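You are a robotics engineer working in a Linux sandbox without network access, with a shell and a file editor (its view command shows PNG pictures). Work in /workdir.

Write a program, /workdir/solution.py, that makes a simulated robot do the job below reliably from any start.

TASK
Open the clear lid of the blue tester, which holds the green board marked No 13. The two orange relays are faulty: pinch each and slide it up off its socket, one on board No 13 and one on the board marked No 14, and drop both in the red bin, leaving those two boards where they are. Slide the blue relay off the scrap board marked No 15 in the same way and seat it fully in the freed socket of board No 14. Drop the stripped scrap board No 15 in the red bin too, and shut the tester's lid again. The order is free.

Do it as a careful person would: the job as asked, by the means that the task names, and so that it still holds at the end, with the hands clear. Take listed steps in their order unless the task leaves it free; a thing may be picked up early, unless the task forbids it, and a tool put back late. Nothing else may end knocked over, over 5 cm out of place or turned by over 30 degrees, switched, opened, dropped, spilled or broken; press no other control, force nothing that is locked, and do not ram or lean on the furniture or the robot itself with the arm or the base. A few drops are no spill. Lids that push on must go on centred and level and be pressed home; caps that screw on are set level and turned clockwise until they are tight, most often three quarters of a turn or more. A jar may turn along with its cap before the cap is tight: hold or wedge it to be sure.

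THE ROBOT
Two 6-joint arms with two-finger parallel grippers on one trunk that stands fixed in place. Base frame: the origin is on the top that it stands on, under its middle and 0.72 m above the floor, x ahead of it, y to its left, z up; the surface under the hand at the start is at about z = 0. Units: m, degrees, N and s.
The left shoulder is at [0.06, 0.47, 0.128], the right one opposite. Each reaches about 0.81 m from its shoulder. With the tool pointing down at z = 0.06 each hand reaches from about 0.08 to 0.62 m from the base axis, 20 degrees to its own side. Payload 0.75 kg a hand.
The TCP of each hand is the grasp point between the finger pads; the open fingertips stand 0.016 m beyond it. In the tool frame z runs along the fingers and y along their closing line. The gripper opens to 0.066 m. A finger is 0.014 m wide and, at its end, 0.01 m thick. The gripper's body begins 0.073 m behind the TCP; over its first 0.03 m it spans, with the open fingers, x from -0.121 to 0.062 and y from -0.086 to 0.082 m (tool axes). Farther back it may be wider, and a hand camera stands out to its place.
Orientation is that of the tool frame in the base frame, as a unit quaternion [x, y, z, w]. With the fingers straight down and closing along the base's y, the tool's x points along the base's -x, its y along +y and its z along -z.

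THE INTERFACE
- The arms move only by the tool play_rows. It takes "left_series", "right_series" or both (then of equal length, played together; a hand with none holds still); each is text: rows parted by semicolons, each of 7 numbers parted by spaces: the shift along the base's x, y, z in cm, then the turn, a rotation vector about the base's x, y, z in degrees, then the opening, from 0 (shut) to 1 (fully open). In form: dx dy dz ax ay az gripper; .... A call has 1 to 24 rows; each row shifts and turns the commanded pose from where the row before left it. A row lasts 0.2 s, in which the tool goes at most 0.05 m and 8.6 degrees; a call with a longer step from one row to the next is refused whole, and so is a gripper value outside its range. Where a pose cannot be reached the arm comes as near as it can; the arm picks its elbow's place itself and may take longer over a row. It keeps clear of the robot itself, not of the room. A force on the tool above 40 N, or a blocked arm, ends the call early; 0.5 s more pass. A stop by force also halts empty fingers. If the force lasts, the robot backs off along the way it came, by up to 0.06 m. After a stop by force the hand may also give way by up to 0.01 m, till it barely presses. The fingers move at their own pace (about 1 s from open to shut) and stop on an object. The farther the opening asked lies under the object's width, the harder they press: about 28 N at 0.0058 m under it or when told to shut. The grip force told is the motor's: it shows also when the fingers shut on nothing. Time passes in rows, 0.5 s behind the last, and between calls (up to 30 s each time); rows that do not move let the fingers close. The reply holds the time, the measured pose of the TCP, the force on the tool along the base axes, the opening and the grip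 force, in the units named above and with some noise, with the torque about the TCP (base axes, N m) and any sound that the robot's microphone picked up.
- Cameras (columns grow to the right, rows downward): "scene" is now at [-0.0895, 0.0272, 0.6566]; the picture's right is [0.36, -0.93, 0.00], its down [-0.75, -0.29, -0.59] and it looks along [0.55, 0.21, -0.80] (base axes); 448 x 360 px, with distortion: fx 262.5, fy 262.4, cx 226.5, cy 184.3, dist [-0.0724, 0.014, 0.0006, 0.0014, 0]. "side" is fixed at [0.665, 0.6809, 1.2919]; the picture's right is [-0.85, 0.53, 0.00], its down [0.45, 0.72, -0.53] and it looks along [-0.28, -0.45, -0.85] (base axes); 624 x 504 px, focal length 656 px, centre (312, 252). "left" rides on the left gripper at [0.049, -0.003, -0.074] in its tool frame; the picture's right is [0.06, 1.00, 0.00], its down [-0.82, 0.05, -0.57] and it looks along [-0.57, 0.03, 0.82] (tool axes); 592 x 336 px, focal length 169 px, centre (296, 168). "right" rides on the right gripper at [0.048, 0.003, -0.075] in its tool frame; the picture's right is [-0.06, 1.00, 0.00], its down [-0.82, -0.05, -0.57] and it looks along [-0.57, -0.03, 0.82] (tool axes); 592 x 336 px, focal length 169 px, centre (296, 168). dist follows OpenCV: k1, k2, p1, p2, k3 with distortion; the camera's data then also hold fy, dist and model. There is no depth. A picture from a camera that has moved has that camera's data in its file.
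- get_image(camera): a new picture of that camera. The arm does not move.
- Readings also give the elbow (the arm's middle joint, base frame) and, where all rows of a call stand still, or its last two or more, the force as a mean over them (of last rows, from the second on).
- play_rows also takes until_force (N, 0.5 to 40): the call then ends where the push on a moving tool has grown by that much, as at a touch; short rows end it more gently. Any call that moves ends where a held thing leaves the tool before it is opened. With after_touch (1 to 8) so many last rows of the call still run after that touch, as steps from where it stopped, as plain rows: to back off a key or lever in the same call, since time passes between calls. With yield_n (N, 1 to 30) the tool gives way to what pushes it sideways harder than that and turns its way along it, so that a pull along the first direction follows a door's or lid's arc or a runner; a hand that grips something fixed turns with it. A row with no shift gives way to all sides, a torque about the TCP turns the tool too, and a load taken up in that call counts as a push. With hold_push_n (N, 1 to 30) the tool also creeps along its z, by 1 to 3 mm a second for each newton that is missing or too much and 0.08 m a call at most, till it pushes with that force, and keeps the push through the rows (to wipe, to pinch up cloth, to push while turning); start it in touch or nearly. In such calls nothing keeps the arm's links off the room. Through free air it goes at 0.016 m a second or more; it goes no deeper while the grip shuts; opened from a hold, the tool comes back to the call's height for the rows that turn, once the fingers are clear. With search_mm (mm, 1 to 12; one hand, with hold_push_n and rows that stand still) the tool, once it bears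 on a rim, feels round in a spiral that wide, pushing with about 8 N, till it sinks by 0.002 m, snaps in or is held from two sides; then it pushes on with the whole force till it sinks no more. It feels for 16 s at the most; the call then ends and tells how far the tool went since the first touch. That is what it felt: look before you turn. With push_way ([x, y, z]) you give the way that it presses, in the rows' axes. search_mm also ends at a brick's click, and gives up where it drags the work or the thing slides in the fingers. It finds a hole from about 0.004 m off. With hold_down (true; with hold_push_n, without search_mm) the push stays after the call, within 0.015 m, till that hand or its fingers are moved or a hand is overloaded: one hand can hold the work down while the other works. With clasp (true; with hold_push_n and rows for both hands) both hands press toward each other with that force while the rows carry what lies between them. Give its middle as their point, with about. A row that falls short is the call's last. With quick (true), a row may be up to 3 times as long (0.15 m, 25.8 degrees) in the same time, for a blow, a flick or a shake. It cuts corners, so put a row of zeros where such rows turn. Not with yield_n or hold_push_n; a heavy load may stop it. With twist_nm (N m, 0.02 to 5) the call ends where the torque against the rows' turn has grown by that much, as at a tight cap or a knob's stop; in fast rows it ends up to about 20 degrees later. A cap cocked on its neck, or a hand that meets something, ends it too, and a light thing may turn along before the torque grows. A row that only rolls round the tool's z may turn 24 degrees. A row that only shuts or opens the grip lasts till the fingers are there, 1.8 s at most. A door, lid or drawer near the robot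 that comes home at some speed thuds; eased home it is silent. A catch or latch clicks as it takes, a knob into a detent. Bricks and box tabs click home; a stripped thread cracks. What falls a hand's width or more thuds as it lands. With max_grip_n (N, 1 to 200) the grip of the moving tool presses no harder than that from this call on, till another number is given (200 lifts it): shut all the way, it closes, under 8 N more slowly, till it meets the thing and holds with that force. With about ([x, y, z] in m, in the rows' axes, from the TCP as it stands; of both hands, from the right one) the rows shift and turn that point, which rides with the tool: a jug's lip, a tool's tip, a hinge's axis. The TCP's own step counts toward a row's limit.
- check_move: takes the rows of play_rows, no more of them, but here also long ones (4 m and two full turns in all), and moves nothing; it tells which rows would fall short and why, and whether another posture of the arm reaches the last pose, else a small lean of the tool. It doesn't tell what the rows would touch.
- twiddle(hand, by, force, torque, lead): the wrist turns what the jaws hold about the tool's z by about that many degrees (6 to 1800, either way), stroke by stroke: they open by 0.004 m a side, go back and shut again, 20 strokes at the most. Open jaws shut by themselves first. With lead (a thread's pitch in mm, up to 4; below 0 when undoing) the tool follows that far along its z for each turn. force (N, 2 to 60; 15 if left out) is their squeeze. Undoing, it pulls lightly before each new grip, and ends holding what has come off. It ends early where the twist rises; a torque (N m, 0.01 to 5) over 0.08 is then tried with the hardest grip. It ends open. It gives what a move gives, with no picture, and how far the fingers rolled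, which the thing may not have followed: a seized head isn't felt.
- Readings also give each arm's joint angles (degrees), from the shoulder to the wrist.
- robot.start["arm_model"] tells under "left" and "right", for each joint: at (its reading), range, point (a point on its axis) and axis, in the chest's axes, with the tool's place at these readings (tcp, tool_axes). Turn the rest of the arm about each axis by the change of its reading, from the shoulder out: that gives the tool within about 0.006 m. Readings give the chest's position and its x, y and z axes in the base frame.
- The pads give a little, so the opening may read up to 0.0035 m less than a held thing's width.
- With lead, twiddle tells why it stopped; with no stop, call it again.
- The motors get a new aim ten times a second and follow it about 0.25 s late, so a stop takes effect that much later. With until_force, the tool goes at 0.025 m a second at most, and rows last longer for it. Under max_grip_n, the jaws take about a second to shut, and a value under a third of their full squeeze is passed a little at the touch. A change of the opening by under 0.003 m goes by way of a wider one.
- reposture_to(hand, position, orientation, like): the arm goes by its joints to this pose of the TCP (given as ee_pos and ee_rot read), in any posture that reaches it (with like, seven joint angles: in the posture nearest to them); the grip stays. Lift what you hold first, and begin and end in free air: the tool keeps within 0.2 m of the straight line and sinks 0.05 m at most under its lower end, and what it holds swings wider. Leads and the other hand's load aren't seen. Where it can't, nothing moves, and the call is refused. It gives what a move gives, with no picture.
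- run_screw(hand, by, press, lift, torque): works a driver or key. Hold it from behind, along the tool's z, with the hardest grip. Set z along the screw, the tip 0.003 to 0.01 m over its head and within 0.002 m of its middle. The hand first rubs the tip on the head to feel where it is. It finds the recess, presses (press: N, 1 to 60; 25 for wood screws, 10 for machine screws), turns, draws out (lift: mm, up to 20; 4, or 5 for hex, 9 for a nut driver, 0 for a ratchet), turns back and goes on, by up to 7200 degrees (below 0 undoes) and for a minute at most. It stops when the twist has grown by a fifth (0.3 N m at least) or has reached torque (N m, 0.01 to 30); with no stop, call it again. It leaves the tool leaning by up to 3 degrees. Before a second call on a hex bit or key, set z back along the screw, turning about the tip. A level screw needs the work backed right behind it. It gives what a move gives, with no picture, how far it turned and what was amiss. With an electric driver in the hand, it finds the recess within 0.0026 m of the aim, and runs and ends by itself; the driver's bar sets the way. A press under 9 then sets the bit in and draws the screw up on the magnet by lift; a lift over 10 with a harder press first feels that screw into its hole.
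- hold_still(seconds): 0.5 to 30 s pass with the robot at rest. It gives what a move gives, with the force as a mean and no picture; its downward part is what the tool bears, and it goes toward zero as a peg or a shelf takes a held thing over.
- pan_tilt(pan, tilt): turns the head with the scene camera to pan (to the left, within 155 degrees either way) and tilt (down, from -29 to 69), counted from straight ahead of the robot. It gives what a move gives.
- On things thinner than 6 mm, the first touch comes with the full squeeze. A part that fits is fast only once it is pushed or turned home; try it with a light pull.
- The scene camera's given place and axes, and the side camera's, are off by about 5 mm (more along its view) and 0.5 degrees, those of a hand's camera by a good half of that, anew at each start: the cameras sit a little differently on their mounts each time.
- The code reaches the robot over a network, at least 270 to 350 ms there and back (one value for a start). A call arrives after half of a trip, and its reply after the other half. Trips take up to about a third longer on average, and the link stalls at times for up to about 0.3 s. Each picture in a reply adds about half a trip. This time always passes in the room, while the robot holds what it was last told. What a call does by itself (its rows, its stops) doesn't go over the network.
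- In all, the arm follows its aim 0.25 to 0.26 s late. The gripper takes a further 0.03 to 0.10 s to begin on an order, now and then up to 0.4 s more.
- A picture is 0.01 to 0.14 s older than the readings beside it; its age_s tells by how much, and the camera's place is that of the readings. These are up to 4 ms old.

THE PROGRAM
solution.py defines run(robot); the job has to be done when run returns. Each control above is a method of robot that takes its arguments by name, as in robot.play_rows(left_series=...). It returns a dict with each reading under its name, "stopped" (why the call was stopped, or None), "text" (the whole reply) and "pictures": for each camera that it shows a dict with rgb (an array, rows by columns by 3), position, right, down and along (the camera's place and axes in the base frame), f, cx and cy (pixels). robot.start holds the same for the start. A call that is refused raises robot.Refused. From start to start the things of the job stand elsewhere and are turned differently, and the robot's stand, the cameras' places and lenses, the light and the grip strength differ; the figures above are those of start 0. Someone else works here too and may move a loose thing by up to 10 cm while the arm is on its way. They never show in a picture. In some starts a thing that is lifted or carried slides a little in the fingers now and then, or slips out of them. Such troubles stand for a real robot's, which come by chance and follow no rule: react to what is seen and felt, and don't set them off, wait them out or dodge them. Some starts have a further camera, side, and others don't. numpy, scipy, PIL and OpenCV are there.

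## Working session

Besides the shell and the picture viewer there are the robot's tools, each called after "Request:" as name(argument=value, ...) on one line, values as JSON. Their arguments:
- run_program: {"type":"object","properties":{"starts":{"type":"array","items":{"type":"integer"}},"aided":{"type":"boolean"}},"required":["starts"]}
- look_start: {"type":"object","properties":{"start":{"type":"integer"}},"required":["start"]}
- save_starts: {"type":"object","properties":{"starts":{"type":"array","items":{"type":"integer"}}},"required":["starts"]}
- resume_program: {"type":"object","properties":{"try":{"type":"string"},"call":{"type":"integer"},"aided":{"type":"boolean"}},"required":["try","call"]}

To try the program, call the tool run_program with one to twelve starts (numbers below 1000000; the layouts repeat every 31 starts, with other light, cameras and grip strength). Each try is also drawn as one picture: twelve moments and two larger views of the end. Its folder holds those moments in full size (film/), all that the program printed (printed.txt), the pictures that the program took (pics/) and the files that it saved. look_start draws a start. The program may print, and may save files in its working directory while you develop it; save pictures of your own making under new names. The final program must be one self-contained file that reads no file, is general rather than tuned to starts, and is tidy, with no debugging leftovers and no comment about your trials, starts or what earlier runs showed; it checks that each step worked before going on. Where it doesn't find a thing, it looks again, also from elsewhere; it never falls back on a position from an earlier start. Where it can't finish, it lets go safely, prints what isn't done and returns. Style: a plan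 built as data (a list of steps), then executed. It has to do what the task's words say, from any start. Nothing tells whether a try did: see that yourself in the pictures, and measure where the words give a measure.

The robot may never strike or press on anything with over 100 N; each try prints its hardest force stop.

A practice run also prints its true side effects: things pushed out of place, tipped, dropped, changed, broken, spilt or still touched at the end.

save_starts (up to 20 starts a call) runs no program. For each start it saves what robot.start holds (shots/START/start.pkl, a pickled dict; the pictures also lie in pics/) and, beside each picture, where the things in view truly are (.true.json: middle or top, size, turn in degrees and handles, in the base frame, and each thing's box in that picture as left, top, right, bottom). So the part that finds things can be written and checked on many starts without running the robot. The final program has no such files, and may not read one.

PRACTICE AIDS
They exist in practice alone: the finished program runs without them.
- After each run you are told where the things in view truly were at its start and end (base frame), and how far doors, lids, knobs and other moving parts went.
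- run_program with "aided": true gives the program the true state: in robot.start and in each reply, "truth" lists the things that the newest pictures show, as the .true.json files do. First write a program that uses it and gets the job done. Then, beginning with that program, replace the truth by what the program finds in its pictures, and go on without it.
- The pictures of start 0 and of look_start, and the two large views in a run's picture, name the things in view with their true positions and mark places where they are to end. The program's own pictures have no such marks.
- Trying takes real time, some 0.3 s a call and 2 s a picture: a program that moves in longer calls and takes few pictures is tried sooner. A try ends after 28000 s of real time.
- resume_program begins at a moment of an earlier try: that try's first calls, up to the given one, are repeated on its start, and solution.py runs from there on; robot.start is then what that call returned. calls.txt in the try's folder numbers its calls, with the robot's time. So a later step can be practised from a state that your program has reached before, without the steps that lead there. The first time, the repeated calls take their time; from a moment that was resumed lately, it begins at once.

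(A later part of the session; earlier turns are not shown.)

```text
truly, parts that move: tester lid turns from 0 (shut) to 85 (open) degrees: -0 at the start, -0 to 83.9 on the way, 83.9 at the end; tester power switch turns from 0 (shut) to 90 (open) degrees: 0 at the start, 0 to 0 on the way, 0 at the end; tester start button slides from 0 (shut) to 4 (open) mm: -0 at the start, -0 to -0 on the way, -0 at the end
 -0.06  0.17  0.66 -0.19  0.73 -0.08 -1.26 -0.24 -0.19 -0.37 -0.23]
   t78 #24 to [532.3 409.2 280. ] err [ 2.8 -2.1 -6.7] [-0.2  0.8  0.3] op 23.7 [ 0.44 -0.06  0.55  0.44 -0.19  0.73 -0.15 -1.74 -0.24 -0.19 -0.48 -0.23]
      #25 sight 13 59 (array([-1.6,  2.8, -2.5]), array([-0.4,  0. ,  1.5])) 
   t81 #26 to [530.9 417.2 277.5] err [ 2.2 -0.5 -8.7] [-0.   1.1  0.1] op 23.7 [ 0.44 -0.06  0.45  0.32 -0.19  0.61 -0.12 -2.22 -0.24 -0.19 -0.49 -0.23]
      #27 sight 13 54 (array([-0.3,  0.8, -0.3]), array([ 0.3,  0.2, -0.2])) 
      lid 84.0 0.7254651
   t86 #28 to [329.6 421.5 280. ] err [-0.4 -0.6  2.6] [ 0.  -0.7  0. ] op 23.7 [ 0.2  -0.06  0.53  0.32 -0.06  0.37 -0.12 -1.88 -0.24 -0.02 -0.49 -0.23]
drop the relay of board No 13 in the bin
   t94 #30 to [357.4 472.8 132.8] err [-0.3 -0.6 -0.6] [-0.   0.1  0.1] op 55.8 [ 0.2  -0.1   0.49  0.34 -0.06 -0.11 -0.12 -1.88 -0.24  0.3  -0.5  -0.23]
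      #31 sight 13 68 (array([-6.8, -3.8,  2.7]), array([ 0.4,  0.2, -2.1])) 
   t98 #32 to [372.3 468.5 107.1] err [-1.4 -0.4 -0.7] [0.  0.2 0.1] op 55.8 [ 0.03  0.01  0.33  0.76 -0.06 -0.11 -0.12 -1.88 -0.24  0.3  -0.6  -0.71]
      #33 sight 13 66 (array([-0.7, -0.4,  0.6]), array([-0.1, -0. , -0.3])) 
   t102 #34 to [385.8 467.3  86.8] err [-0.6 -0.5 -0.6] [-0.  -0.2 -0.3] op 55.8 [ 0.03  0.06  0.33  0.76 -0.06  0.37 -0.12 -1.88 -0.47 -0.18 -0.28 -0.71]
      #36 sight 13 51 (array([-0.4, -0.4,  0.4]), array([-0.2, -0. , -0.1])) 
   t107 #37 to [385.1 467.9  88.7] err [-0.5 -0.5  1.3] [-0.2 -0.2 -0.3] op 31.0 [ 0.03  0.06  0.33  0.28 -0.11  0.37 -0.12 -1.6  -0.53 -0.18 -0.28 -0.23]
   t109 #38 to [385.1 467.9  92.7] err [0.2 0.4 0.5] [ 0.2 -0.3  0.5] op 31.0 [-0.12  0.06  0.33  0.3   0.12 -0.11 -0.2  -1.51 -0.64  0.28 -0.28 -0.23]
   t112 #39 to [385.1 467.9  98.7] err [-0.5  0.9  0.2] [0.2 0.1 0.4] op 31.0 [-0.12  0.06  0.33  0.78 -0.12 -0.11 -0.3  -1.45 -0.61  0.28 -0.28 -0.71]
   t115 #40 to [351.1 470.3 148.6] err [-1.  -0.7  0.5] [-0.4 -0.1  0. ] op 0.0 [-0.12  0.06  0.33  0.3  -0.17 -0.11 -0.23 -1.19 -0.72  0.28 -0.28 -0.42]
      #41 sight 13 74 (array([ 1.5,  2.4, -1.2]), array([0.5, 0.1, 0.8])) 
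   #43 TEXT ['stopped in row 1 (left hand): the held thing left the tool; the commanded pose is now the measured one'] stopped in row 1 (left hand): the held thing left the tool; the commanded pose is now the measured one
SETBACK Setback('the arm was stopped (stopped in row 1 (left hand): the held thing left the tool; the commanded pose is now the measured one)')

start 6: the program ran to its end; ended at 107 s after 40 calls; force stops 0; side effects: none; picture: runs/008_start6/film.png
truly, at the start (base frame, m): tester lid middle [0.386, 0.42, 0.089], turned to -0.0 degrees (shut 0.0, open 85.0); relay middle [0.392, 0.472, 0.069], turned -90.0 degrees; reject bin middle [0.198, -0.067, 0.063], turned 84.0 degrees; relay middle [0.222, 0.202, 0.017], turned -90.0 degrees; relay middle [0.382, 0.202, 0.017], turned -90.0 degrees; relay socket of board No 14 top [0.222, 0.202, 0.002], turned -90.0 degrees; circuit board middle [0.38, 0.15, 0.01], turned -90.0 degrees; lid middle [0.43, -0.47, 0.236], turned -90.0 degrees; deionised water bottle middle [0.43, -0.47, 0.122], turned -90.0 degrees; tester start button middle [0.267, 0.385, 0.061], slid to -0.0 (shut 0.0, open 0.004); tester power switch middle [0.267, 0.335, 0.071], turned to 0.0 degrees (shut 0.0, open 90.0); antistatic brush middle [0.27, -0.5, 0.018], turned -90.0 degrees; circuit board middle [0.39, 0.42, 0.062], turned -90.0 degrees; spare gripper jaw middle [0.26, -0.41, 0.006], turned -90.0 degrees; board tester middle [0.355, 0.42, 0.035], turned -90.0 degrees; circuit board middle [0.435, -0.66, 0.064], turned -90.0 degrees
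truly, at the end (base frame, m): tester lid middle [0.486, 0.42, 0.151], turned to 83.2 degrees (shut 0.0, open 85.0); relay middle [0.38, 0.474, 0.073], turned -91.0 degrees; reject bin middle [0.198, -0.067, 0.063], turned 84.0 degrees; relay middle [0.222, 0.202, 0.017], turned -90.0 degrees; relay middle [0.382, 0.202, 0.017], turned -90.0 degrees; relay socket of board No 14 top [0.222, 0.202, 0.002], turned -90.0 degrees; circuit board middle [0.38, 0.15, 0.01], turned -90.0 degrees; circuit board middle [0.39, 0.422, 0.062], turned -90.0 degrees; board tester middle [0.355, 0.42, 0.035], turned -90.0 degrees; tester start button middle [0.267, 0.385, 0.061], slid to -0.0 (shut 0.0, open 0.004); lid middle [0.43, -0.47, 0.236], turned -90.0 degrees; tester power switch middle [0.267, 0.335, 0.071], turned to 0.0 degrees (shut 0.0, open 90.0); deionised water bottle middle [0.43, -0.47, 0.122], turned -90.0 degrees; antistatic brush middle [0.27, -0.5, 0.018], turned -90.0 degrees; spare gripper jaw middle [0.26, -0.41, 0.006], turned -90.0 degrees; board tester cord middle [0.513, 0.198, 0.009]
truly, parts that move: tester lid turns from 0 (shut) to 85 (open) degrees: -0 at the start, -0 to 83.2 on the way, 83.2 at the end; tester start button slides from 0 (shut) to 4 (open) mm: -0 at the start, -0 to -0 on the way, -0 at the end; tester power switch turns from 0 (shut) to 90 (open) degrees: 0 at the start, 0 to 0 on the way, 0 at the end
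[ 0.28  0.3  -0.08 -0.05  0.42  0.32 -0.69 -1.28 -1.18 -0.33  0.04 -0.54]
   t69 #23 to [529.2 428.9 278.3] err [ 2.6  1.1 -6.1] [ 0.1  1.  -0.1] op 23.8 [ 0.28  0.3  -0.08 -0.05  0.04  0.32 -0.69 -1.28 -0.7  -0.33 -0.02 -0.31]
   t71 #24 to [529.2 428.9 278.3] err [ 2.4 -1.  -7.1] [-0.   1.1  0. ] op 23.8 [ 0.24  0.3   0.4  -0.15  0.04  0.23 -0.69 -1.76 -0.7  -0.33 -0.43 -0.31]
      #25 sight 13 58 (array([-4.2, -9.1, -0.5]), array([0.6, 0.5, 0.9])) 
      lid 83.5 0.6978873
   t76 #26 to [325.3 410.5 279.9] err [-1.7  0.6  0.1] [0.2 0.1 0.2] op 23.8 [ 0.16  0.3   0.24 -0.15 -0.12  0.06 -0.69 -1.58 -0.7  -0.18 -0.43 -0.31]
drop the relay of board No 13 in the bin
   t82 #28 to [349.4 463.6 132.8] err [-2.3  0.6 -3.9] [ 0.2  0.2 -0. ] op 55.6 [ 0.16  0.31 -0.24  0.26 -0.11 -0.31 -0.69 -1.58 -0.7  -0.15 -0.12 -0.31]
      #29 sight 13 69 (array([3.8, 4.1, 3.6]), array([-1.8, -0.2, -1.9])) 
   t87 #30 to [374.1 471.5 105.8] err [-1.2  1.4 -2. ] [0.  0.5 0.1] op 55.6 [ 0.16  0.15 -0.24  0.1  -0.11 -0.02 -0.46 -1.58 -0.74 -0.15 -0.36 -0.31]
   t88 #31 to [374.1 471.5 105.8] err [ 0.3 -0.1  1.5] [ 0.1 -0.3 -0. ] op 55.6 [ 0.08  0.15 -0.24  0.1  -0.11 -0.25 -0.46 -1.39 -0.72  0.09 -0.35 -0.31]
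      #32 sight 13 65 (array([-1. , -1.5, -0.4]), array([-0.1,  0.2, -0.3])) 
   t92 #33 to [387.5 470.3  84.6] err [-0.8  0.6  1.1] [ 0.4 -0.   0.1] op 55.6 [-0.06  0.42 -0.24  0.58 -0.11 -0.25 -0.46 -1.39 -0.77  0.09 -0.56 -0.31]
   t94 #34 to [387.5 470.3  84.6] err [ 0.1 -0.  -0.1] [-0.2 -0.   0.5] op 55.6 [-0.06  0.4  -0.24  0.8  -0.11 -0.25 -0.52 -1.39 -0.79  0.09 -0.5  -0.79]
      #36 sight 13 50 (array([-0. ,  0. ,  0.2]), array([-0.1, -0. , -0.2])) 
   t100 #37 to [387.7 471.6  88.4] err [ 0.1 -0.2 -0.1] [-0.1  0.   0.4] op 31.0 [-0.06  0.4  -0.24  0.8  -0.1  -0.25 -0.52 -1.43 -0.78  0.09 -0.5  -1.27]
   t102 #38 to [387.7 471.6  92.4] err [0.5 1.7 1.3] [ 0.3 -0.1 -0.1] op 31.0 [-0.06  0.4  -0.24  0.8  -0.21 -0.25 -0.3  -1.35 -0.65  0.09 -0.5  -0.94]
   t104 #39 to [387.7 471.6  98.4] err [-0.3  0.9 -0.2] [ 0.1 -0.2 -0. ] op 31.0 [ 0.05  0.4  -0.24  0.8   0.07 -0.19 -0.3  -1.28 -0.84  0.09 -0.5  -0.94]
   #40 TEXT ['stopped in row 9 (left hand): the held thing left the tool; the commanded pose is now the measured one'] stopped in row 9 (left hand): the held thing left the tool; the commanded pose is now the measured one
SETBACK Setback('the arm was stopped (stopped in row 9 (left hand): the held thing left the tool; the commanded pose is now the measured one)')

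start 7: the program ran to its end; ended at 360 s after 154 calls; force stops 0; side effects: none; picture: runs/008_start7/film.png
truly, at the start (base frame, m): tester lid middle [0.386, 0.42, 0.089], turned to -0.0 degrees (shut 0.0, open 85.0); relay middle [0.392, 0.472, 0.069], turned -90.0 degrees; reject bin middle [0.221, -0.049, 0.063], turned 74.0 degrees; relay middle [0.222, 0.202, 0.017], turned -90.0 degrees; relay middle [0.382, 0.202, 0.017], turned -90.0 degrees; relay socket of board No 14 top [0.222, 0.202, 0.002], turned -90.0 degrees; circuit board middle [0.38, 0.15, 0.01], turned -90.0 degrees; lid middle [0.43, -0.47, 0.236], turned -90.0 degrees; deionised water bottle middle [0.43, -0.47, 0.122], turned -90.0 degrees; tester start button middle [0.267, 0.385, 0.061], slid to -0.0 (shut 0.0, open 0.004); tester power switch middle [0.267, 0.335, 0.071], turned to 0.0 degrees (shut 0.0, open 90.0); antistatic brush middle [0.27, -0.5, 0.018], turned -90.0 degrees; circuit board middle [0.39, 0.42, 0.062], turned -90.0 degrees; spare gripper jaw middle [0.26, -0.41, 0.006], turned -90.0 degrees; board tester middle [0.355, 0.42, 0.035], turned -90.0 degrees; circuit board middle [0.435, -0.66, 0.064], turned -90.0 degrees
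truly, at the end (base frame, m): tester lid middle [0.385, 0.42, 0.089], turned to -0.0 degrees (shut 0.0, open 85.0); relay middle [0.165, 0.011, 0.02], turned 113.0 degrees; reject bin middle [0.223, -0.045, 0.063], turned 75.0 degrees; relay middle [0.222, -0.022, 0.019], turned -106.0 degrees; relay middle [0.221, 0.202, 0.017], turned -90.0 degrees; relay socket of board No 14 top [0.222, 0.203, 0.002], turned -90.0 degrees; circuit board middle [0.248, -0.069, 0.035], turned 165.0 degrees; lid middle [0.43, -0.47, 0.236], turned -90.0 degrees; tester power switch middle [0.266, 0.336, 0.071], turned to 0.0 degrees (shut 0.0, open 90.0); deionised water bottle middle [0.43, -0.47, 0.122], turned -90.0 degrees; tester start button middle [0.266, 0.386, 0.061], slid to -0.0 (shut 0.0, open 0.004); antistatic brush middle [0.27, -0.5, 0.018], turned -90.0 degrees; spare gripper jaw middle [0.26, -0.41, 0.006], turned -90.0 degrees; circuit board middle [0.388, 0.42, 0.062], turned -90.0 degrees; board tester middle [0.354, 0.42, 0.035], turned -90.0 degrees; circuit board middle [0.22, 0.151, 0.01], turned -90.0 degrees
truly, parts that move: tester lid turns from 0 (shut) to 85 (open) degrees: -0 at the start, -0 to 83.5 on the way, -0 at the end; tester start button slides from 0 (shut) to 4 (open) mm: -0 at the start, -0 to -0 on the way, -0 at the end; tester power switch turns from 0 (shut) to 90 (open) degrees: 0 at the start, 0 to 0 on the way, 0 at the end
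] [0.1 4.1 0.2]
   t304 #130 to [225.2 200.8  28.7] err [-0.2  0.   0.1] [0.1 0.2 0.1] op 31.0 [ 0.26  0.03 -0.06  0.08  0.46 -0.01 -0.08 -1.9  -0.91 -0.26  0.23 -0.35]
   t309 #132 to [222.1 200.9  68.8] err [-0.3  0.6  0.7] [ 0.  -0.1 -0.2] op 52.6 [ 0.22  0.03 -0.06  0.17  0.41 -0.01 -0.08 -1.72 -1.   -0.26  0.23 -0.25]
      #133 sight 14 71 (array([ 0.6,  0.5, -0.4]), array([ 0.1, -0.1,  0.2])) 
      relay 0.95 [-0.7  0.  -2.2] [-0.7 -8.4 -0.4]
drop board No 15 in the bin
   t319 #136 to [332.2 161.8  80.4] err [-0.9  1.1 -0.1] [ 0.3  0.1 -0.2] op 35.8 [ 0.22  0.08 -0.15  0.17  0.41  0.14 -0.08 -1.72 -1.   -0.2   0.04 -0.25]
      #137 sight 15 59 (array([ 1.9, -3.7, -0.6]), array([ 0.2, -0.1,  0. ])) 
   t324 #138 to [333.9 157.9  44.7] err [-0.2 -0.4 -0. ] [ 0.   0.  -0.2] op 35.8 [ 0.22  0.05 -0.12  0.17  0.41  0.26 -0.08 -1.72 -1.   -0.2   0.03 -0.25]
      #139 sight 15 56 (array([ 0.1, -0.2,  0.2]), array([ 0. ,  0.1, -0.1])) 
   t328 #140 to [334.2 157.8  20. ] err [-0.9 -0.  -0.1] [ 0.1 -0.  -0.1] op 35.8 [ 0.22  0.1  -0.23  0.25  0.41  0.26 -0.18 -1.72 -1.   -0.2   0.07 -0.33]
   t332 #142 to [333.5 157.7  40. ] err [-2.   1.3 -4.9] [0.6 0.5 0. ] op 13.0 [ 0.22  0.1  -0.23  0.25  0.38  0.26 -0.18 -2.16 -1.17 -0.2   0.07 -0.33]
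   t335 #143 to [331.5 159.  188. ] err [-1.2  0.3 -0.4] [-0.1  0.1  0. ] op 13.0 [ 0.22  0.1  -0.23  0.25  0.5   0.26 -0.18 -2.01 -1.45 -0.2   0.07 -0.37]
      bin watch 0.6298701298701299 [0.3 0.2]
   t341 #145 to [256.9 -12.6 190. ] err [-1.3  0.9 -1.1] [ 0.3  0.3 -0.2] op 13.0 [ 0.18  0.16 -0.23  0.25  0.41  0.26 -0.18 -2.01 -1.73 -0.2   0.07 -0.25]
      bin watch 0.6551724137931034 [-0.4 -2.1]
      held (array([ 0. ,  0. , -1.3]), array([-0.9,  2.3,  0.3]))
   t345 #148 to [257.1 -14.4 169.7] err [-0.4 -0.5 -5.1] [ 0.4  0.1 -0.1] op 13.0 [ 0.18  0.16 -0.45  0.25  0.41  0.27 -0.24 -2.32 -1.73 -0.2   0.27 -0.25]
   t347 #149 to [257.1 -14.4 169.7] err [ 0.2 -0.7 -1.4] [0.1 0.1 0.2] op 13.0 [ 0.18  0.16 -0.45  0.23  0.4   0.27 -0.23 -2.54 -1.57 -0.2   0.27 -0.25]
   t350 #150 to [257.1 -14.4 109.7] err [-0.2  0.9 -3.8] [0.5 0.2 0.1] op 13.0 [ 0.18 -0.13 -0.51  0.23  0.4   0.27 -0.23 -2.54 -1.57 -0.2   0.16 -0.25]
   t354 #152 to [233.5 -52.6 188. ] err [1.3 0.6 3.9] [-0.5 -0.2  0.2] op 33.3 [ 0.18 -0.13 -0.51  0.23  0.4   0.27 -0.23 -2.54 -1.57 -0.2   0.16 -0.25]
   t359 #154 to [220. 300. 298.] err [-2.9  3.   9. ] [-1.1 -1.2 -0.1] op 33.3 [ 0.18 -0.13 -0.03  0.23  0.16  0.27 -0.36 -2.06 -1.57 -0.09  0.04 -0.27]

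start 8: the program ran to its end; ended at 430 s after 181 calls; force stops 0; side effects: none; picture: runs/008_start8/film.png
truly, at the start (base frame, m): tester lid middle [0.386, 0.47, 0.089], turned to -0.0 degrees (shut 0.0, open 85.0); relay middle [0.392, 0.522, 0.069], turned -90.0 degrees; reject bin middle [0.358, 0.017, 0.063], turned 94.0 degrees; relay middle [0.222, 0.252, 0.017], turned -90.0 degrees; relay middle [0.382, 0.252, 0.017], turned -90.0 degrees; relay socket of board No 14 top [0.222, 0.252, 0.002], turned -90.0 degrees; circuit board middle [0.38, 0.2, 0.01], turned -90.0 degrees; lid middle [0.43, -0.42, 0.236], turned -90.0 degrees; tester power switch middle [0.267, 0.385, 0.071], turned to 0.0 degrees (shut 0.0, open 90.0); deionised water bottle middle [0.43, -0.42, 0.122], turned -90.0 degrees; tester start button middle [0.267, 0.435, 0.061], slid to -0.0 (shut 0.0, open 0.004); antistatic brush middle [0.27, -0.45, 0.018], turned -90.0 degrees; circuit board middle [0.39, 0.47, 0.062], turned -90.0 degrees; circuit board middle [0.435, -0.61, 0.064], turned -90.0 degrees; board tester middle [0.355, 0.47, 0.035], turned -90.0 degrees; spare gripper jaw middle [0.26, -0.36, 0.006], turned -90.0 degrees
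truly, at the end (base frame, m): tester lid middle [0.386, 0.47, 0.089], turned to 0.0 degrees (shut 0.0, open 85.0); relay middle [0.269, -0.002, 0.02], turned 2.0 degrees; reject bin middle [0.359, 0.02, 0.063], turned 95.0 degrees; relay middle [0.349, 0.046, 0.019], turned -84.0 degrees; relay middle [0.222, 0.249, 0.017], turned -90.0 degrees; relay socket of board No 14 top [0.223, 0.25, 0.002], turned -90.0 degrees; circuit board middle [0.395, 0.012, 0.038], turned -174.0 degrees; lid middle [0.43, -0.42, 0.236], turned -90.0 degrees; tester power switch middle [0.267, 0.385, 0.071], turned to 0.0 degrees (shut 0.0, open 90.0); deionised water bottle middle [0.43, -0.42, 0.122], turned -90.0 degrees; tester start button middle [0.267, 0.435, 0.061], slid to -0.0 (shut 0.0, open 0.004); antistatic brush middle [0.27, -0.45, 0.018], turned -90.0 degrees; circuit board middle [0.221, 0.198, 0.01], turned -90.0 degrees; circuit board middle [0.435, -0.61, 0.064], turned -90.0 degrees; spare gripper jaw middle [0.26, -0.36, 0.006], turned -90.0 degrees; circuit board middle [0.39, 0.47, 0.062], turned -90.0 degrees
truly, parts that move: tester lid turns from 0 (shut) to 85 (open) degrees: -0 at the start, -0 to 83.7 on the way, 0 at the end; tester power switch turns from 0 (shut) to 90 (open) degrees: 0 at the start, 0 to 0 on the way, 0 at the end; tester start button slides from 0 (shut) to 4 (open) mm: -0 at the start, -0 to -0 on the way, -0 at the end; top pedestal drawer slides from 0 (shut) to 455 (open) mm: 0 at the start, 0 to 0 on the way, 0 at the end; loader magazine door turns from 0 (shut) to 90 (open) degrees: 0 at the start, 0 to 0 on the way, 0 at the end
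0.4  0.7] [ 0.3 -0.2 -0.3] op 36.0 [ 0.15 -0.02  0.07  0.17  0.51 -0.01  0.06 -1.56 -0.66 -0.18 -0.23 -0.6 ]
      #161 sight 15 54 (array([-0.2, -0.7,  0.4]), array([-0. ,  0.1, -0.1])) 
   t388 #162 to [333.2 204.5  23. ] err [-1.1 -0.1  0.8] [ 0.2  0.  -0.2] op 36.0 [ 0.15  0.08  0.07  0.32  0.51 -0.01  0.06 -1.56 -0.66 -0.18 -0.46 -0.72]
   t390 #163 to [333.2 204.5  23. ] err [-0.9 -1.5 -1.7] [ 0.1  0.1 -0.3] op 36.0 [ 0.15 -0.18  0.07  0.37  0.51 -0.01 -0.16 -1.56 -0.66 -0.18 -0.41 -0.7 ]
   t392 #164 to [333.2 204.5  23. ] err [-0.4  0.5 -1.5] [ 0.4  0.3 -0. ] op 36.0 [ 0.15 -0.18  0.2   0.4   0.24 -0.01 -0.17 -1.83 -0.66 -0.18 -0.41 -0.7 ]
   t394 #165 to [333.2 204.5  23. ] err [-0.   0.1 -1.6] [ 0.1 -0.1 -0. ] op 36.0 [ 0.15 -0.18  0.13  0.56  0.24 -0.01 -0.17 -1.98 -0.66 -0.18 -0.22 -0.7 ]
   t396 #166 to [333.2 204.5  23. ] err [-0.2 -0.9  0.3] [-0.2  0.1 -0.2] op 36.0 [ 0.15 -0.18  0.13  0.37  0.25 -0.01 -0.18 -1.98 -0.61 -0.18 -0.22 -0.45]
   t400 #168 to [333.2 203.4  43.5] err [ 0.2 -0.3 -1.3] [0.3 0.2 0. ] op 13.3 [ 0.15 -0.18  0.13  0.37  0.05 -0.01 -0.18 -2.28 -0.39 -0.18 -0.22 -0.45]
   t403 #169 to [333.4 203.1 191. ] err [-0.8  1.2 -0.9] [ 0. -0. -0.] op 13.3 [ 0.15 -0.18  0.13  0.37  0.24 -0.01 -0.18 -2.08 -0.78 -0.18 -0.22 -0.42]
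      bin watch 0.8321167883211679 [-0.  -0.4]
   t409 #171 to [382.6  64.2 193.5] err [ 0.7  0.3 -1.2] [-0.   0.2  0. ] op 13.3 [ 0.27 -0.28  0.13  0.37  0.25 -0.01 -0.18 -2.08 -0.79 -0.18 -0.22 -0.34]
      bin watch 0.75 [ 0.5 -0.1]
      held (array([-0. ,  0.2, -3.3]), array([-4.2,  1.3, -0.1]))
   t413 #174 to [384.3  63.3 173.5] err [-0.4 -0.1 -8.3] [0.5 0.4 0.1] op 13.3 [ 0.27 -0.28 -0.35  0.37  0.26 -0.13 -0.18 -2.37 -0.79 -0.18  0.25 -0.34]
   t415 #175 to [384.3  63.3 173.5] err [-0.5 -0.  -3.5] [0.3 0.2 0.1] op 13.3 [ 0.27 -0.28 -0.35  0.37  0.41 -0.13 -0.21 -2.5  -1.09 -0.18  0.25 -0.45]
   t417 #176 to [384.3  63.3 173.5] err [-0.1  0.6  1.4] [0.2 0.  0.1] op 13.3 [ 0.27 -0.28 -0.35  0.37  0.25 -0.13 -0.21 -2.52 -0.85 -0.18  0.08 -0.51]
   t420 #177 to [384.3  63.3 113.5] err [-0.6 -1.5  0.6] [-0.1  0.1 -0.1] op 13.3 [ 0.27 -0.43 -0.    0.37  0.25 -0.13 -0.21 -2.52 -0.85 -0.18 -0.12 -0.51]
   t425 #179 to [378.9  18.7 191. ] err [-1.4  0.2  6.2] [-0.2 -0.2 -0. ] op 33.1 [ 0.27 -0.43 -0.    0.37  0.25 -0.13 -0.21 -2.52 -0.85 -0.18 -0.12 -0.51]
   t429 #181 to [220. 300. 301.] err [-1.7  4.9  6.8] [-1.1 -1.1 -0.3] op 33.1 [ 0.27 -0.43  0.09  0.37  0.19 -0.03  0.2  -2.04 -0.85 -0.18 -0.12 -0.13]
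```

```bash
cd /workdir; ls runs/008_start5 runs/008_start5/film runs/008_start5/pics | head -70; cat runs/008_start5/calls.txt | tail -12 | cut -c1-250
```

```text
runs/008_start5:
calls.txt
film
film.png
pics
printed.txt
solution.py

runs/008_start5/film:
00_0s.png
01_3s.png
02_35s.png
03_42s.png
04_49s.png
05_66s.png
06_72s.png
07_87s.png
08_94s.png
09_102s.png
10_117s.png
11_120s.png

runs/008_start5/pics:
000_left.json
000_left.png
000_right.json
000_right.png
000_scene.json
000_scene.png
000_side.json
000_side.png
003_scene.json
003_scene.png
005_left.json
005_left.png
006_scene.json
006_scene.png
008_left.json
008_left.png
011_left.json
011_left.png
012_left.json
012_left.png
018_left.json
018_left.png
032_left.json
032_left.png
034_left.json
034_left.png
040_left.json
040_left.png
042_left.json
042_left.png
046_left.json
046_left.png
052_left.json
052_left.png
053_scene.json
053_scene.png
32 97.6 s play_rows
33 98.0 s get_image
34 101.7 s play_rows
35 103.4 s play_rows
36 103.8 s get_image
37 107.1 s play_rows
38 109.2 s play_rows
39 111.5 s play_rows
40 114.7 s play_rows
41 115.1 s get_image
42 116.6 s get_image
43 119.4 s play_rows
```

View /workdir/runs/008_start5/film.png

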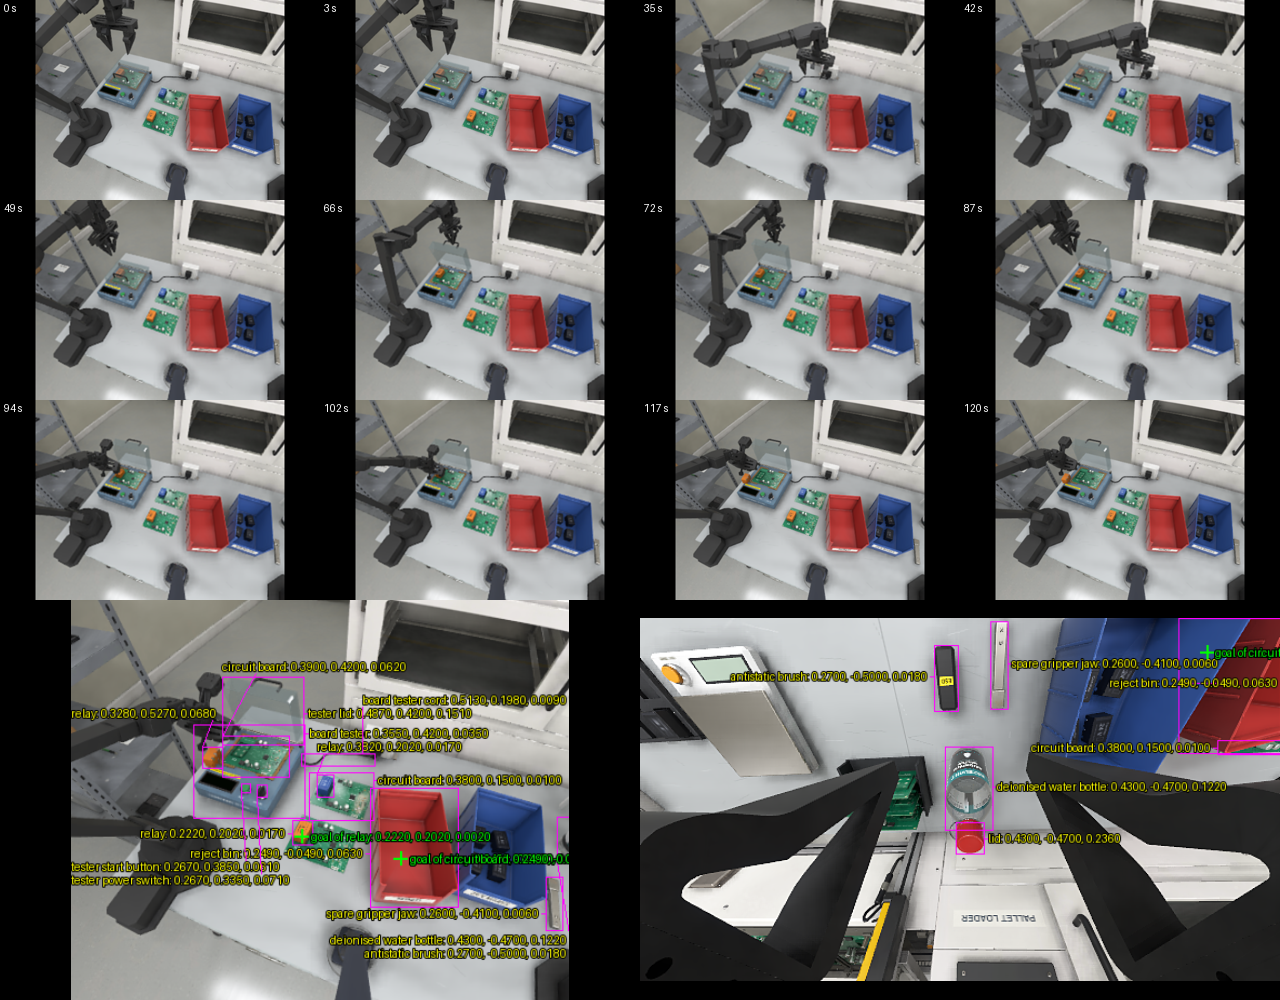

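```bash
cd /workdir; ls runs/008_start6/pics | grep png | tr '\n' ' '; python3 tools/m.py view/a.png 2 1.3 runs/008_start5/pics/042_left.png runs/008_start5/pics/046_left.png runs/008_start5/pics/052_left.png runs/008_start2/film/11_*.png; cat tools/m.py
```

```text
000_left.png 000_right.png 000_scene.png 000_side.png 003_scene.png 005_left.png 008_left.png 009_scene.png 011_left.png 012_left.png 018_left.png 032_left.png 038_left.png 042_left.png 047_left.png import sys, cv2, numpy as np, os
# m.py out cols scale files...
out=sys.argv[1]; n=int(sys.argv[2]); sc=float(sys.argv[3]); ims=[]
for f in sys.argv[4:]:
    crop=None
    if '@' in f: f,c=f.split('@'); crop=[int(a) for a in c.split(',')]
    im=cv2.imread(f)
    if crop: im=im[crop[1]:crop[3],crop[0]:crop[2]]
    im=cv2.resize(im,None,fx=sc,fy=sc,interpolation=cv2.INTER_CUBIC)
    cv2.putText(im,os.path.basename(f)[:-4],(5,15),0,0.5,(0,255,255),1); ims.append(im)
H=max(i.shape[0] for i in ims); W=max(i.shape[1] for i in ims)
ims=[cv2.copyMakeBorder(i,0,H-i.shape[0],0,W-i.shape[1],0) for i in ims]
while len(ims)%n: ims.append(ims[0]*0)
cv2.imwrite(out,np.vstack([np.hstack(ims[k:k+n]) for k in range(0,len(ims),n)]))
```

View /workdir/view/a.png

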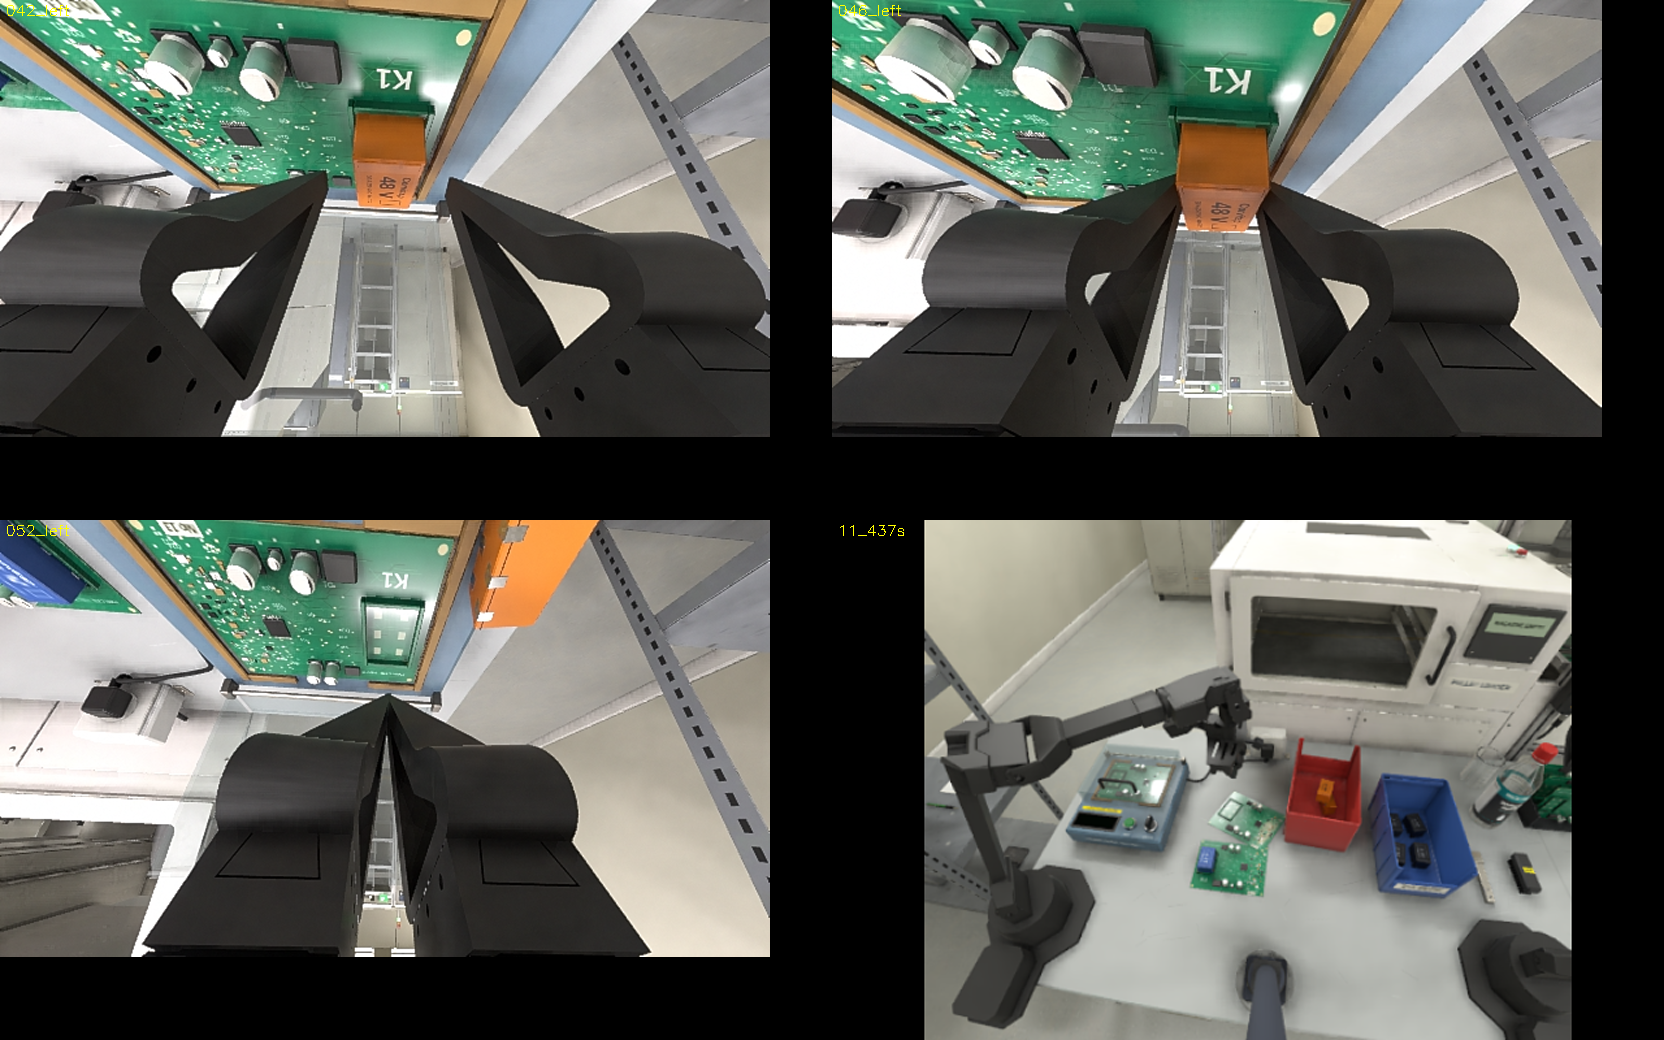

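```bash
cd /workdir; ls runs/008_start3/pics | grep png | tr '\n' ' '; grep -n "lid \|sight 13" runs/008_start3/printed.txt | sed 's/array//g' | cut -c1-150; for s in 1 2 4 5 6 7 8; do grep "  lid " runs/008_start$s/printed.txt | tr '\n' ' '; echo; done
```

```text
000_left.png 000_right.png 000_scene.png 000_side.png 003_scene.png 005_left.png 008_left.png 009_scene.png 011_left.png 014_left.png 015_left.png 021_left.png 035_left.png 041_left.png 047_left.png 056_left.png 062_left.png 063_scene.png 066_scene.png 067_left.png 072_left.png 077_left.png 079_left.png 082_left.png 10:      #17 sight 13 63 (([-1.1, -0.9,  2.8]), ([-0.4, -0.1,  0.1])) 
11:      lid -0.5 0.41159847
18:      #27 sight 13 58 (([-1. , -3.3, -0.7]), ([ 0.3, -0.3, -0.4])) 
19:      lid 84.0 0.59188336
23:      #31 sight 13 56 (([4.2, 2.4, 1.2]), ([-1.1, -0.5,  0.5])) 
28:      #36 sight 13 54 (([-0.3, -0.2,  0.4]), ([0.1, 0. , 0.1])) 
34:      #43 sight 13 46 (([-0.3, -0.2,  0.2]), ([0.1, 0. , 0.1])) 
39:      #48 sight 13 66 (([ 0.1, -0.2, -0.3]), ([-0.2,  0.1, -0.2])) 
49:      #60 sight 13 56 (([-6.6, -1.6,  1.2]), ([ 0.6,  1.1, -0.5])) 
50:      lid 41.0 0.5816043
52:      #62 sight 13 66 (([0.3, 1.8, 0.1]), ([-0. , -0.2,  0.3])) 
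53:      lid 84.0 0.79999995
55:      #64 sight 13 59 (([-0.5, -1.7,  0.3]), ([ 0.3,  0. , -0.3])) 
56:      lid 40.0 0.58187133
      lid 0.0 0.46636662       lid 40.5 0.55810356       lid 85.5 0.79999995       lid 85.0 0.49454644       lid 85.0 0.4330798       lid -0.5 0.5290522 
      lid -0.5 0.32115868       lid 84.5 0.63514984       lid 84.0 0.3885806       lid -0.5 0.39354515 
      lid 0.0 0.49938357       lid 84.0 0.78447586       lid 84.0 0.7866811       lid 0.0 0.519037 
      lid -0.5 0.5275839       lid 84.0 0.7254651 
      lid 0.0 0.40774527       lid 83.5 0.6978873 
      lid 0.0 0.4889756       lid 83.5 0.76195943       lid 84.5 0.7703004       lid 0.0 0.42268568 
      lid -0.5 0.5001643       lid 83.5 0.7624053       lid 84.0 0.7738755       lid 0.0 0.51469964 
```

```bash
cd /workdir; python3 tools/m.py view/a.png 2 1.3 runs/008_start3/pics/035_left.png runs/008_start3/pics/077_left.png runs/008_start3/pics/079_left.png runs/008_start3/pics/021_left.png
```

```text
(no output)
```

View /workdir/view/a.png

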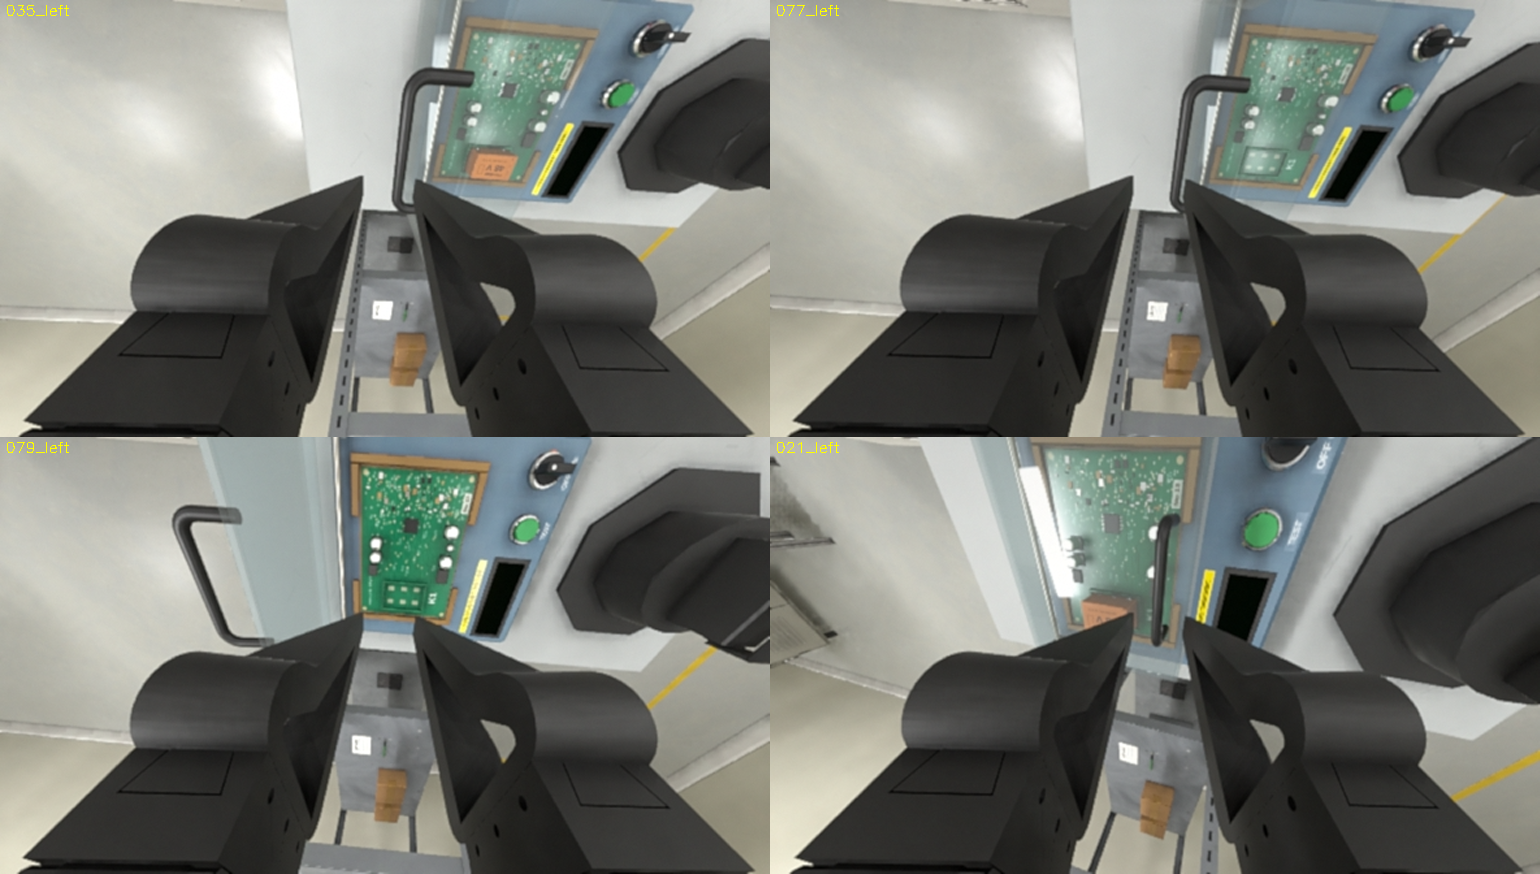

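```bash
cd /workdir; for s in 1 2 4 7 8; do echo "== $s"; grep -E "foot|seated|relay 0|relay 1" runs/008_start$s/printed.txt | sed 's/array//g' | awk '{$1=$1};1' | paste -sd'|' | sed 's/|foot/ foot/g; s/|seated/ SEATED/g' | tr '|' '\n' | cut -c1-130; done
```

```text
== 1
relay 0.76 [ 1.1 -0.1 -1.7] [0.3 2.6 0.3] foot 0.02 [ 1.5 -0.1 36.1] 1.6271156008203989
relay 0.75 [-0. 0. 0.] [-0. 0.5 0. ] foot 0.02 [-0.5 -0. 19.7] 0.5948922670035648
relay 0.75 [ 0. -0. -0.] [-0.1 0.1 0. ] foot 0.0085 [-0.4 -0.4 20. ] 0.5047101058615957
relay 0.78 [-0.1 -0.1 0.1] [ 0.2 0.3 -0.2] foot 0.0085 [-0.1 -0.7 8.3] 0.727460134783968
relay 0.83 [-0. -0. -0.] [-0.1 0.1 0.1] foot 0.0085 [ 0.2 -0.2 8.1] 0.26983184181509495
relay 0.8 [-0.1 0.1 0.3] [ 0.1 1.2 -0.1] SEATED [ 1.4 -3.1 5.2] [-1. 0.7 0. ]
relay 0.79 [-0.2 0.1 0.4] [-0. 1.1 0.1] foot 0.02 [-1.3 0.7 12.4] 1.3539590555020493
relay 0.77 [ 0.2 0. -0.2] [-0.1 -0.1 0. ] foot 0.02 [-0.2 -0.2 20.6] 0.2477466756394195
relay 0.77 [ 0. 0. -0.1] [0. 0.1 0. ] foot 0.0085 [-0.1 -0.3 20.6] 0.2929449845044049
relay 0.77 [-0.2 -0. 0.2] [-0. 0.1 0. ] foot 0.0085 [0.1 0.2 8.8] 0.2872512982432379
relay 0.88 [-0.4 -0.1 1.1] [0. 3.7 0.1] SEATED [ 1.3 -3.6 5.3] [-1.1 3. -0.1]
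relay 0.8 [-0.5 -0. 0.8] [-0.3 2.5 0.1] foot 0.02 [-1.4 -0.6 13.1] 1.5270889211325551
relay 0.79 [ 0.3 -0.1 0.5] [ 0. 2.7 -0.1] foot 0.02 [-0.7 -0.5 21.2] 0.8503396244277859
relay 0.79 [-0. -0. 0.2] [-0. 0.7 0.1] foot 0.0085 [-0.9 -0.5 21.5] 1.0706336618186292
relay 0.88 [-0. 0. -0.3] [ 0.3 -0.8 -0. ] foot 0.0085 [0.3 0.4 8. ] 0.47176043607825846
relay 0.85 [ 0.8 -0.1 0.3] [-0.5 3.3 -0.4] SEATED [ 0.9 -0.4 2.1] [-1. 3.3 -0.3]
relay 0.8 [0.1 0.1 0. ] [-0.2 0.5 0.1] foot 0.02 [-0. -0.1 12.7] 0.20871018192541307
relay 0.75 [ 0.1 -0.1 0.3] [-0. 2.3 0.1] foot 0.02 [ 0. 0.4 21.1] 0.3729794359607422
relay 0.78 [ 0. 0. -0.] [ 0.1 0. -0. ] foot 0.0085 [ 0. 0.2 21.5] 0.2171427335097842
relay 0.84 [-0.2 0. -0.2] [ 0. -1.8 -0. ] foot 0.0085 [-0.4 0.4 7.7] 0.4122815498091223
relay 0.86 [ 0.6 -0. 0.3] [ 0. 2.5 -0.3] SEATED [ 1. -0.3 2.6] [-0.5 2.3 0. ]
relay 0.87 [ 0.8 -0.3 -4.1] [ 1.5 -8.2 0.7]
== 2
relay 0.78 [ 2.1 0.5 -7.3] [-0.3 -0.5 0.2] foot 0.02 [ 2.6 -0.6 29.8] 2.6249486742158377
relay 0.77 [-0.3 -0.2 0.4] [ 0.2 -0.1 -0.3] foot 0.02 [-0.3 -0. 20.1] 0.31009101042449305
relay 0.77 [ 0.1 0.1 -0. ] [-0.1 0.2 0.4] foot 0.0085 [-0.2 -0.1 20.3] 0.3104157040355396
relay 0.73 [ 1. -0.2 -0.4] [ 0. 4.7 -0.7] foot 0.0085 [ 0.9 -0.7 9.4] 1.2909364896798448
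relay 0.8 [-0.9 0.2 0.4] [-0.2 -5. 0.9] foot 0.0085 [0.5 1.5 8.1] 1.888290609694615
relay 0.77 [-0. -0.3 -0. ] [ 0.7 0.3 -1.3] foot 0.0085 [ 0.5 -1. 9.8] 1.52909893217993
relay 0.73 [ 0.8 0.2 -0.3] [-0.6 5.1 0.6] foot 0.0085 [ 0.3 -1.2 8.5] 1.4019138913551819
relay 0.81 [-0.9 0.2 0.2] [ 0.1 -5.9 0.7] foot 0.0085 [-0. 0.5 8.5] 0.7943363191787942
relay 0.71 [ 0.6 -0.1 -0.1] [ 0.6 4.7 -0.9] SEATED [ 2.8 -4.2 2.9] [-0.3 4.3 -1.2]
relay 0.75 [ 0.4 -0.2 -0.2] [ 0.2 3.2 -0.6] foot 0.02 [-0.8 0.3 11. ] 1.0467425997807838
relay 0.77 [-0.5 0.2 0.3] [-0.1 -2.5 0.6] foot 0.02 [-0.3 0.2 19.9] 0.43690990941738783
relay 0.78 [ 0. 0. -0.] [ 0.1 0.1 -0. ] foot 0.0085 [-0.2 0.4 19.8] 0.5729044325511259
relay 0.73 [ 0.6 -0.2 -0.3] [ 0.1 3.4 -0.8] foot 0.0085 [ 0.2 -1.8 9.5] 2.074913684501113
relay 0.75 [-0.5 0.3 0.2] [-0.2 -2.7 1. ] foot 0.0085 [0.7 1.5 8.6] 1.953106115730692
relay 0.73 [ 0.5 -0.3 -0.2] [-0.1 3.2 -0.6] foot 0.0085 [-1.1 -0.5 8.3] 1.2929578723014714
relay 0.75 [-0.4 0.3 0.2] [ 0.2 -2.6 0.6] foot 0.0085 [0.2 1.3 8. ] 1.5374656105701794
relay 0.76 [-0.1 -0.5 0. ] [ 0.1 -0.8 -1.2] foot 0.0085 [ 0.4 -0.9 9. ] 1.3864347625396554
relay 0.68 [ 1.5 0.4 -0.6] [0.2 8.2 0.8] SEATED [ 2.1 -0. -2.8] [0.1 8.2 0.5]
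relay 0.98 [-0.3 -0.3 -3. ] [-0. -4.4 -0.3]
== 4
relay 0.79 [ 0.4 1.2 -1.5] [0.7 1. 0.5] foot 0.02 [-1. 1.2 32.9] 1.566520103793316
relay 0.83 [ 0. -0.1 0.1] [-0.2 0.2 0.1] foot 0.02 [-0.9 -0.2 19.6] 0.988126847172248
relay 0.82 [ 0. 0. -0.] [ 0.1 0.1 -0. ] foot 0.0085 [-0.7 -0.4 19.9] 0.8072792809863325
relay 0.86 [ 0.1 -0.1 -0.1] [-0.1 0.9 -0.1] foot 0.0085 [0.8 0.1 8.9] 0.821990222373753
relay 0.91 [-0.1 0.2 0.2] [ 0.3 -0.4 0.4] foot 0.0085 [0.2 1.5 8.3] 1.7236070090387092
relay 0.85 [ 0.1 -0.2 -0.1] [-0.2 0.3 -0.5] foot 0.0085 [-0.2 0.2 8.1] 0.42225945512481405
relay 0.8 [ 0.3 0.1 -0.7] [ 0.2 -0.8 0.5] SEATED [ 0.1 0.9 -1.4] [ 0.2 -0.8 0.3]
relay 0.98 [-1.2 0.5 -0.9] [-0.1 -5.4 -0.1]
== 7
relay 0.75 [ 1. 0.7 -2.5] [0.2 1.7 0.2] foot 0.02 [ 1.3 1.4 32.8] 1.6229395449763526
relay 0.73 [0. 0. 0.2] [0.1 1.5 0.1] foot 0.02 [-0.7 0.6 20.3] 0.7616724305820055
relay 0.74 [ 0. -0. -0.] [ 0. -0.2 -0. ] foot 0.0085 [-0.4 0.5 20.4] 0.5037468170156003
relay 0.76 [ 0.1 -0.2 0.1] [-0. 0.9 -0.3] foot 0.0085 [ 1. -1.4 9. ] 1.4834843494857461
relay 0.77 [ 0. -0. 0.] [-0.2 0.2 0. ] foot 0.0085 [ 0.2 -0.1 8.8] 0.23796345160311677
relay 0.75 [ 1.1 0.1 -0.2] [0.1 4.3 0.3] SEATED [ 1.2 0.1 -0.5] [0.1 4.1 0.2]
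relay 0.95 [-0.7 0. -2.2] [-0.7 -8.4 -0.4]
== 8
relay 0.73 [ 0.7 0.4 -0.7] [1. 0.7 0.2] foot 0.02 [ 2.2 0.4 36. ] 2.1888592810161285
relay 0.75 [-0. 0.1 0.1] [-0.1 0.1 0.2] foot 0.02 [ 0. -0.1 19.7] 0.2698520001662638
relay 0.75 [ 0. -0. -0.] [ 0. -0. -0.] foot 0.0085 [ 0.1 -0.2 19.8] 0.3545653656067474
relay 0.75 [ 0.1 -0.1 -0.3] [-0.2 0.9 -0.1] foot 0.0085 [-0.5 0.7 6.9] 0.8538409188401028
relay 0.73 [-0.1 0.1 0.5] [ 0.1 -0.8 0.2] foot 0.0085 [0.6 0.4 8.9] 0.6694163453429756
relay 0.76 [-0.1 0. -0.1] [0. 0.3 0. ] foot 0.0085 [-0.6 0.7 8.2] 0.7355417170295253
relay 0.69 [ 0.1 -0.1 -0.3] [-0. -0.1 -0.3] foot 0.0085 [ 0.3 -0.3 8.2] 0.5660909809454759
relay 0.73 [-0. 0. 0.1] [-0.1 -0.1 0. ] foot 0.0085 [ 0.6 -0.4 9.3] 0.6308879701739656
relay 0.72 [0.1 0.1 0.1] [0.4 0. 0.3] SEATED [ 0.3 -0.3 -0.4] [ 0.6 -0. 0.4]
relay 0.97 [-0.3 -0.3 -1.3] [ 0.2 -2.4 -0.1]
```

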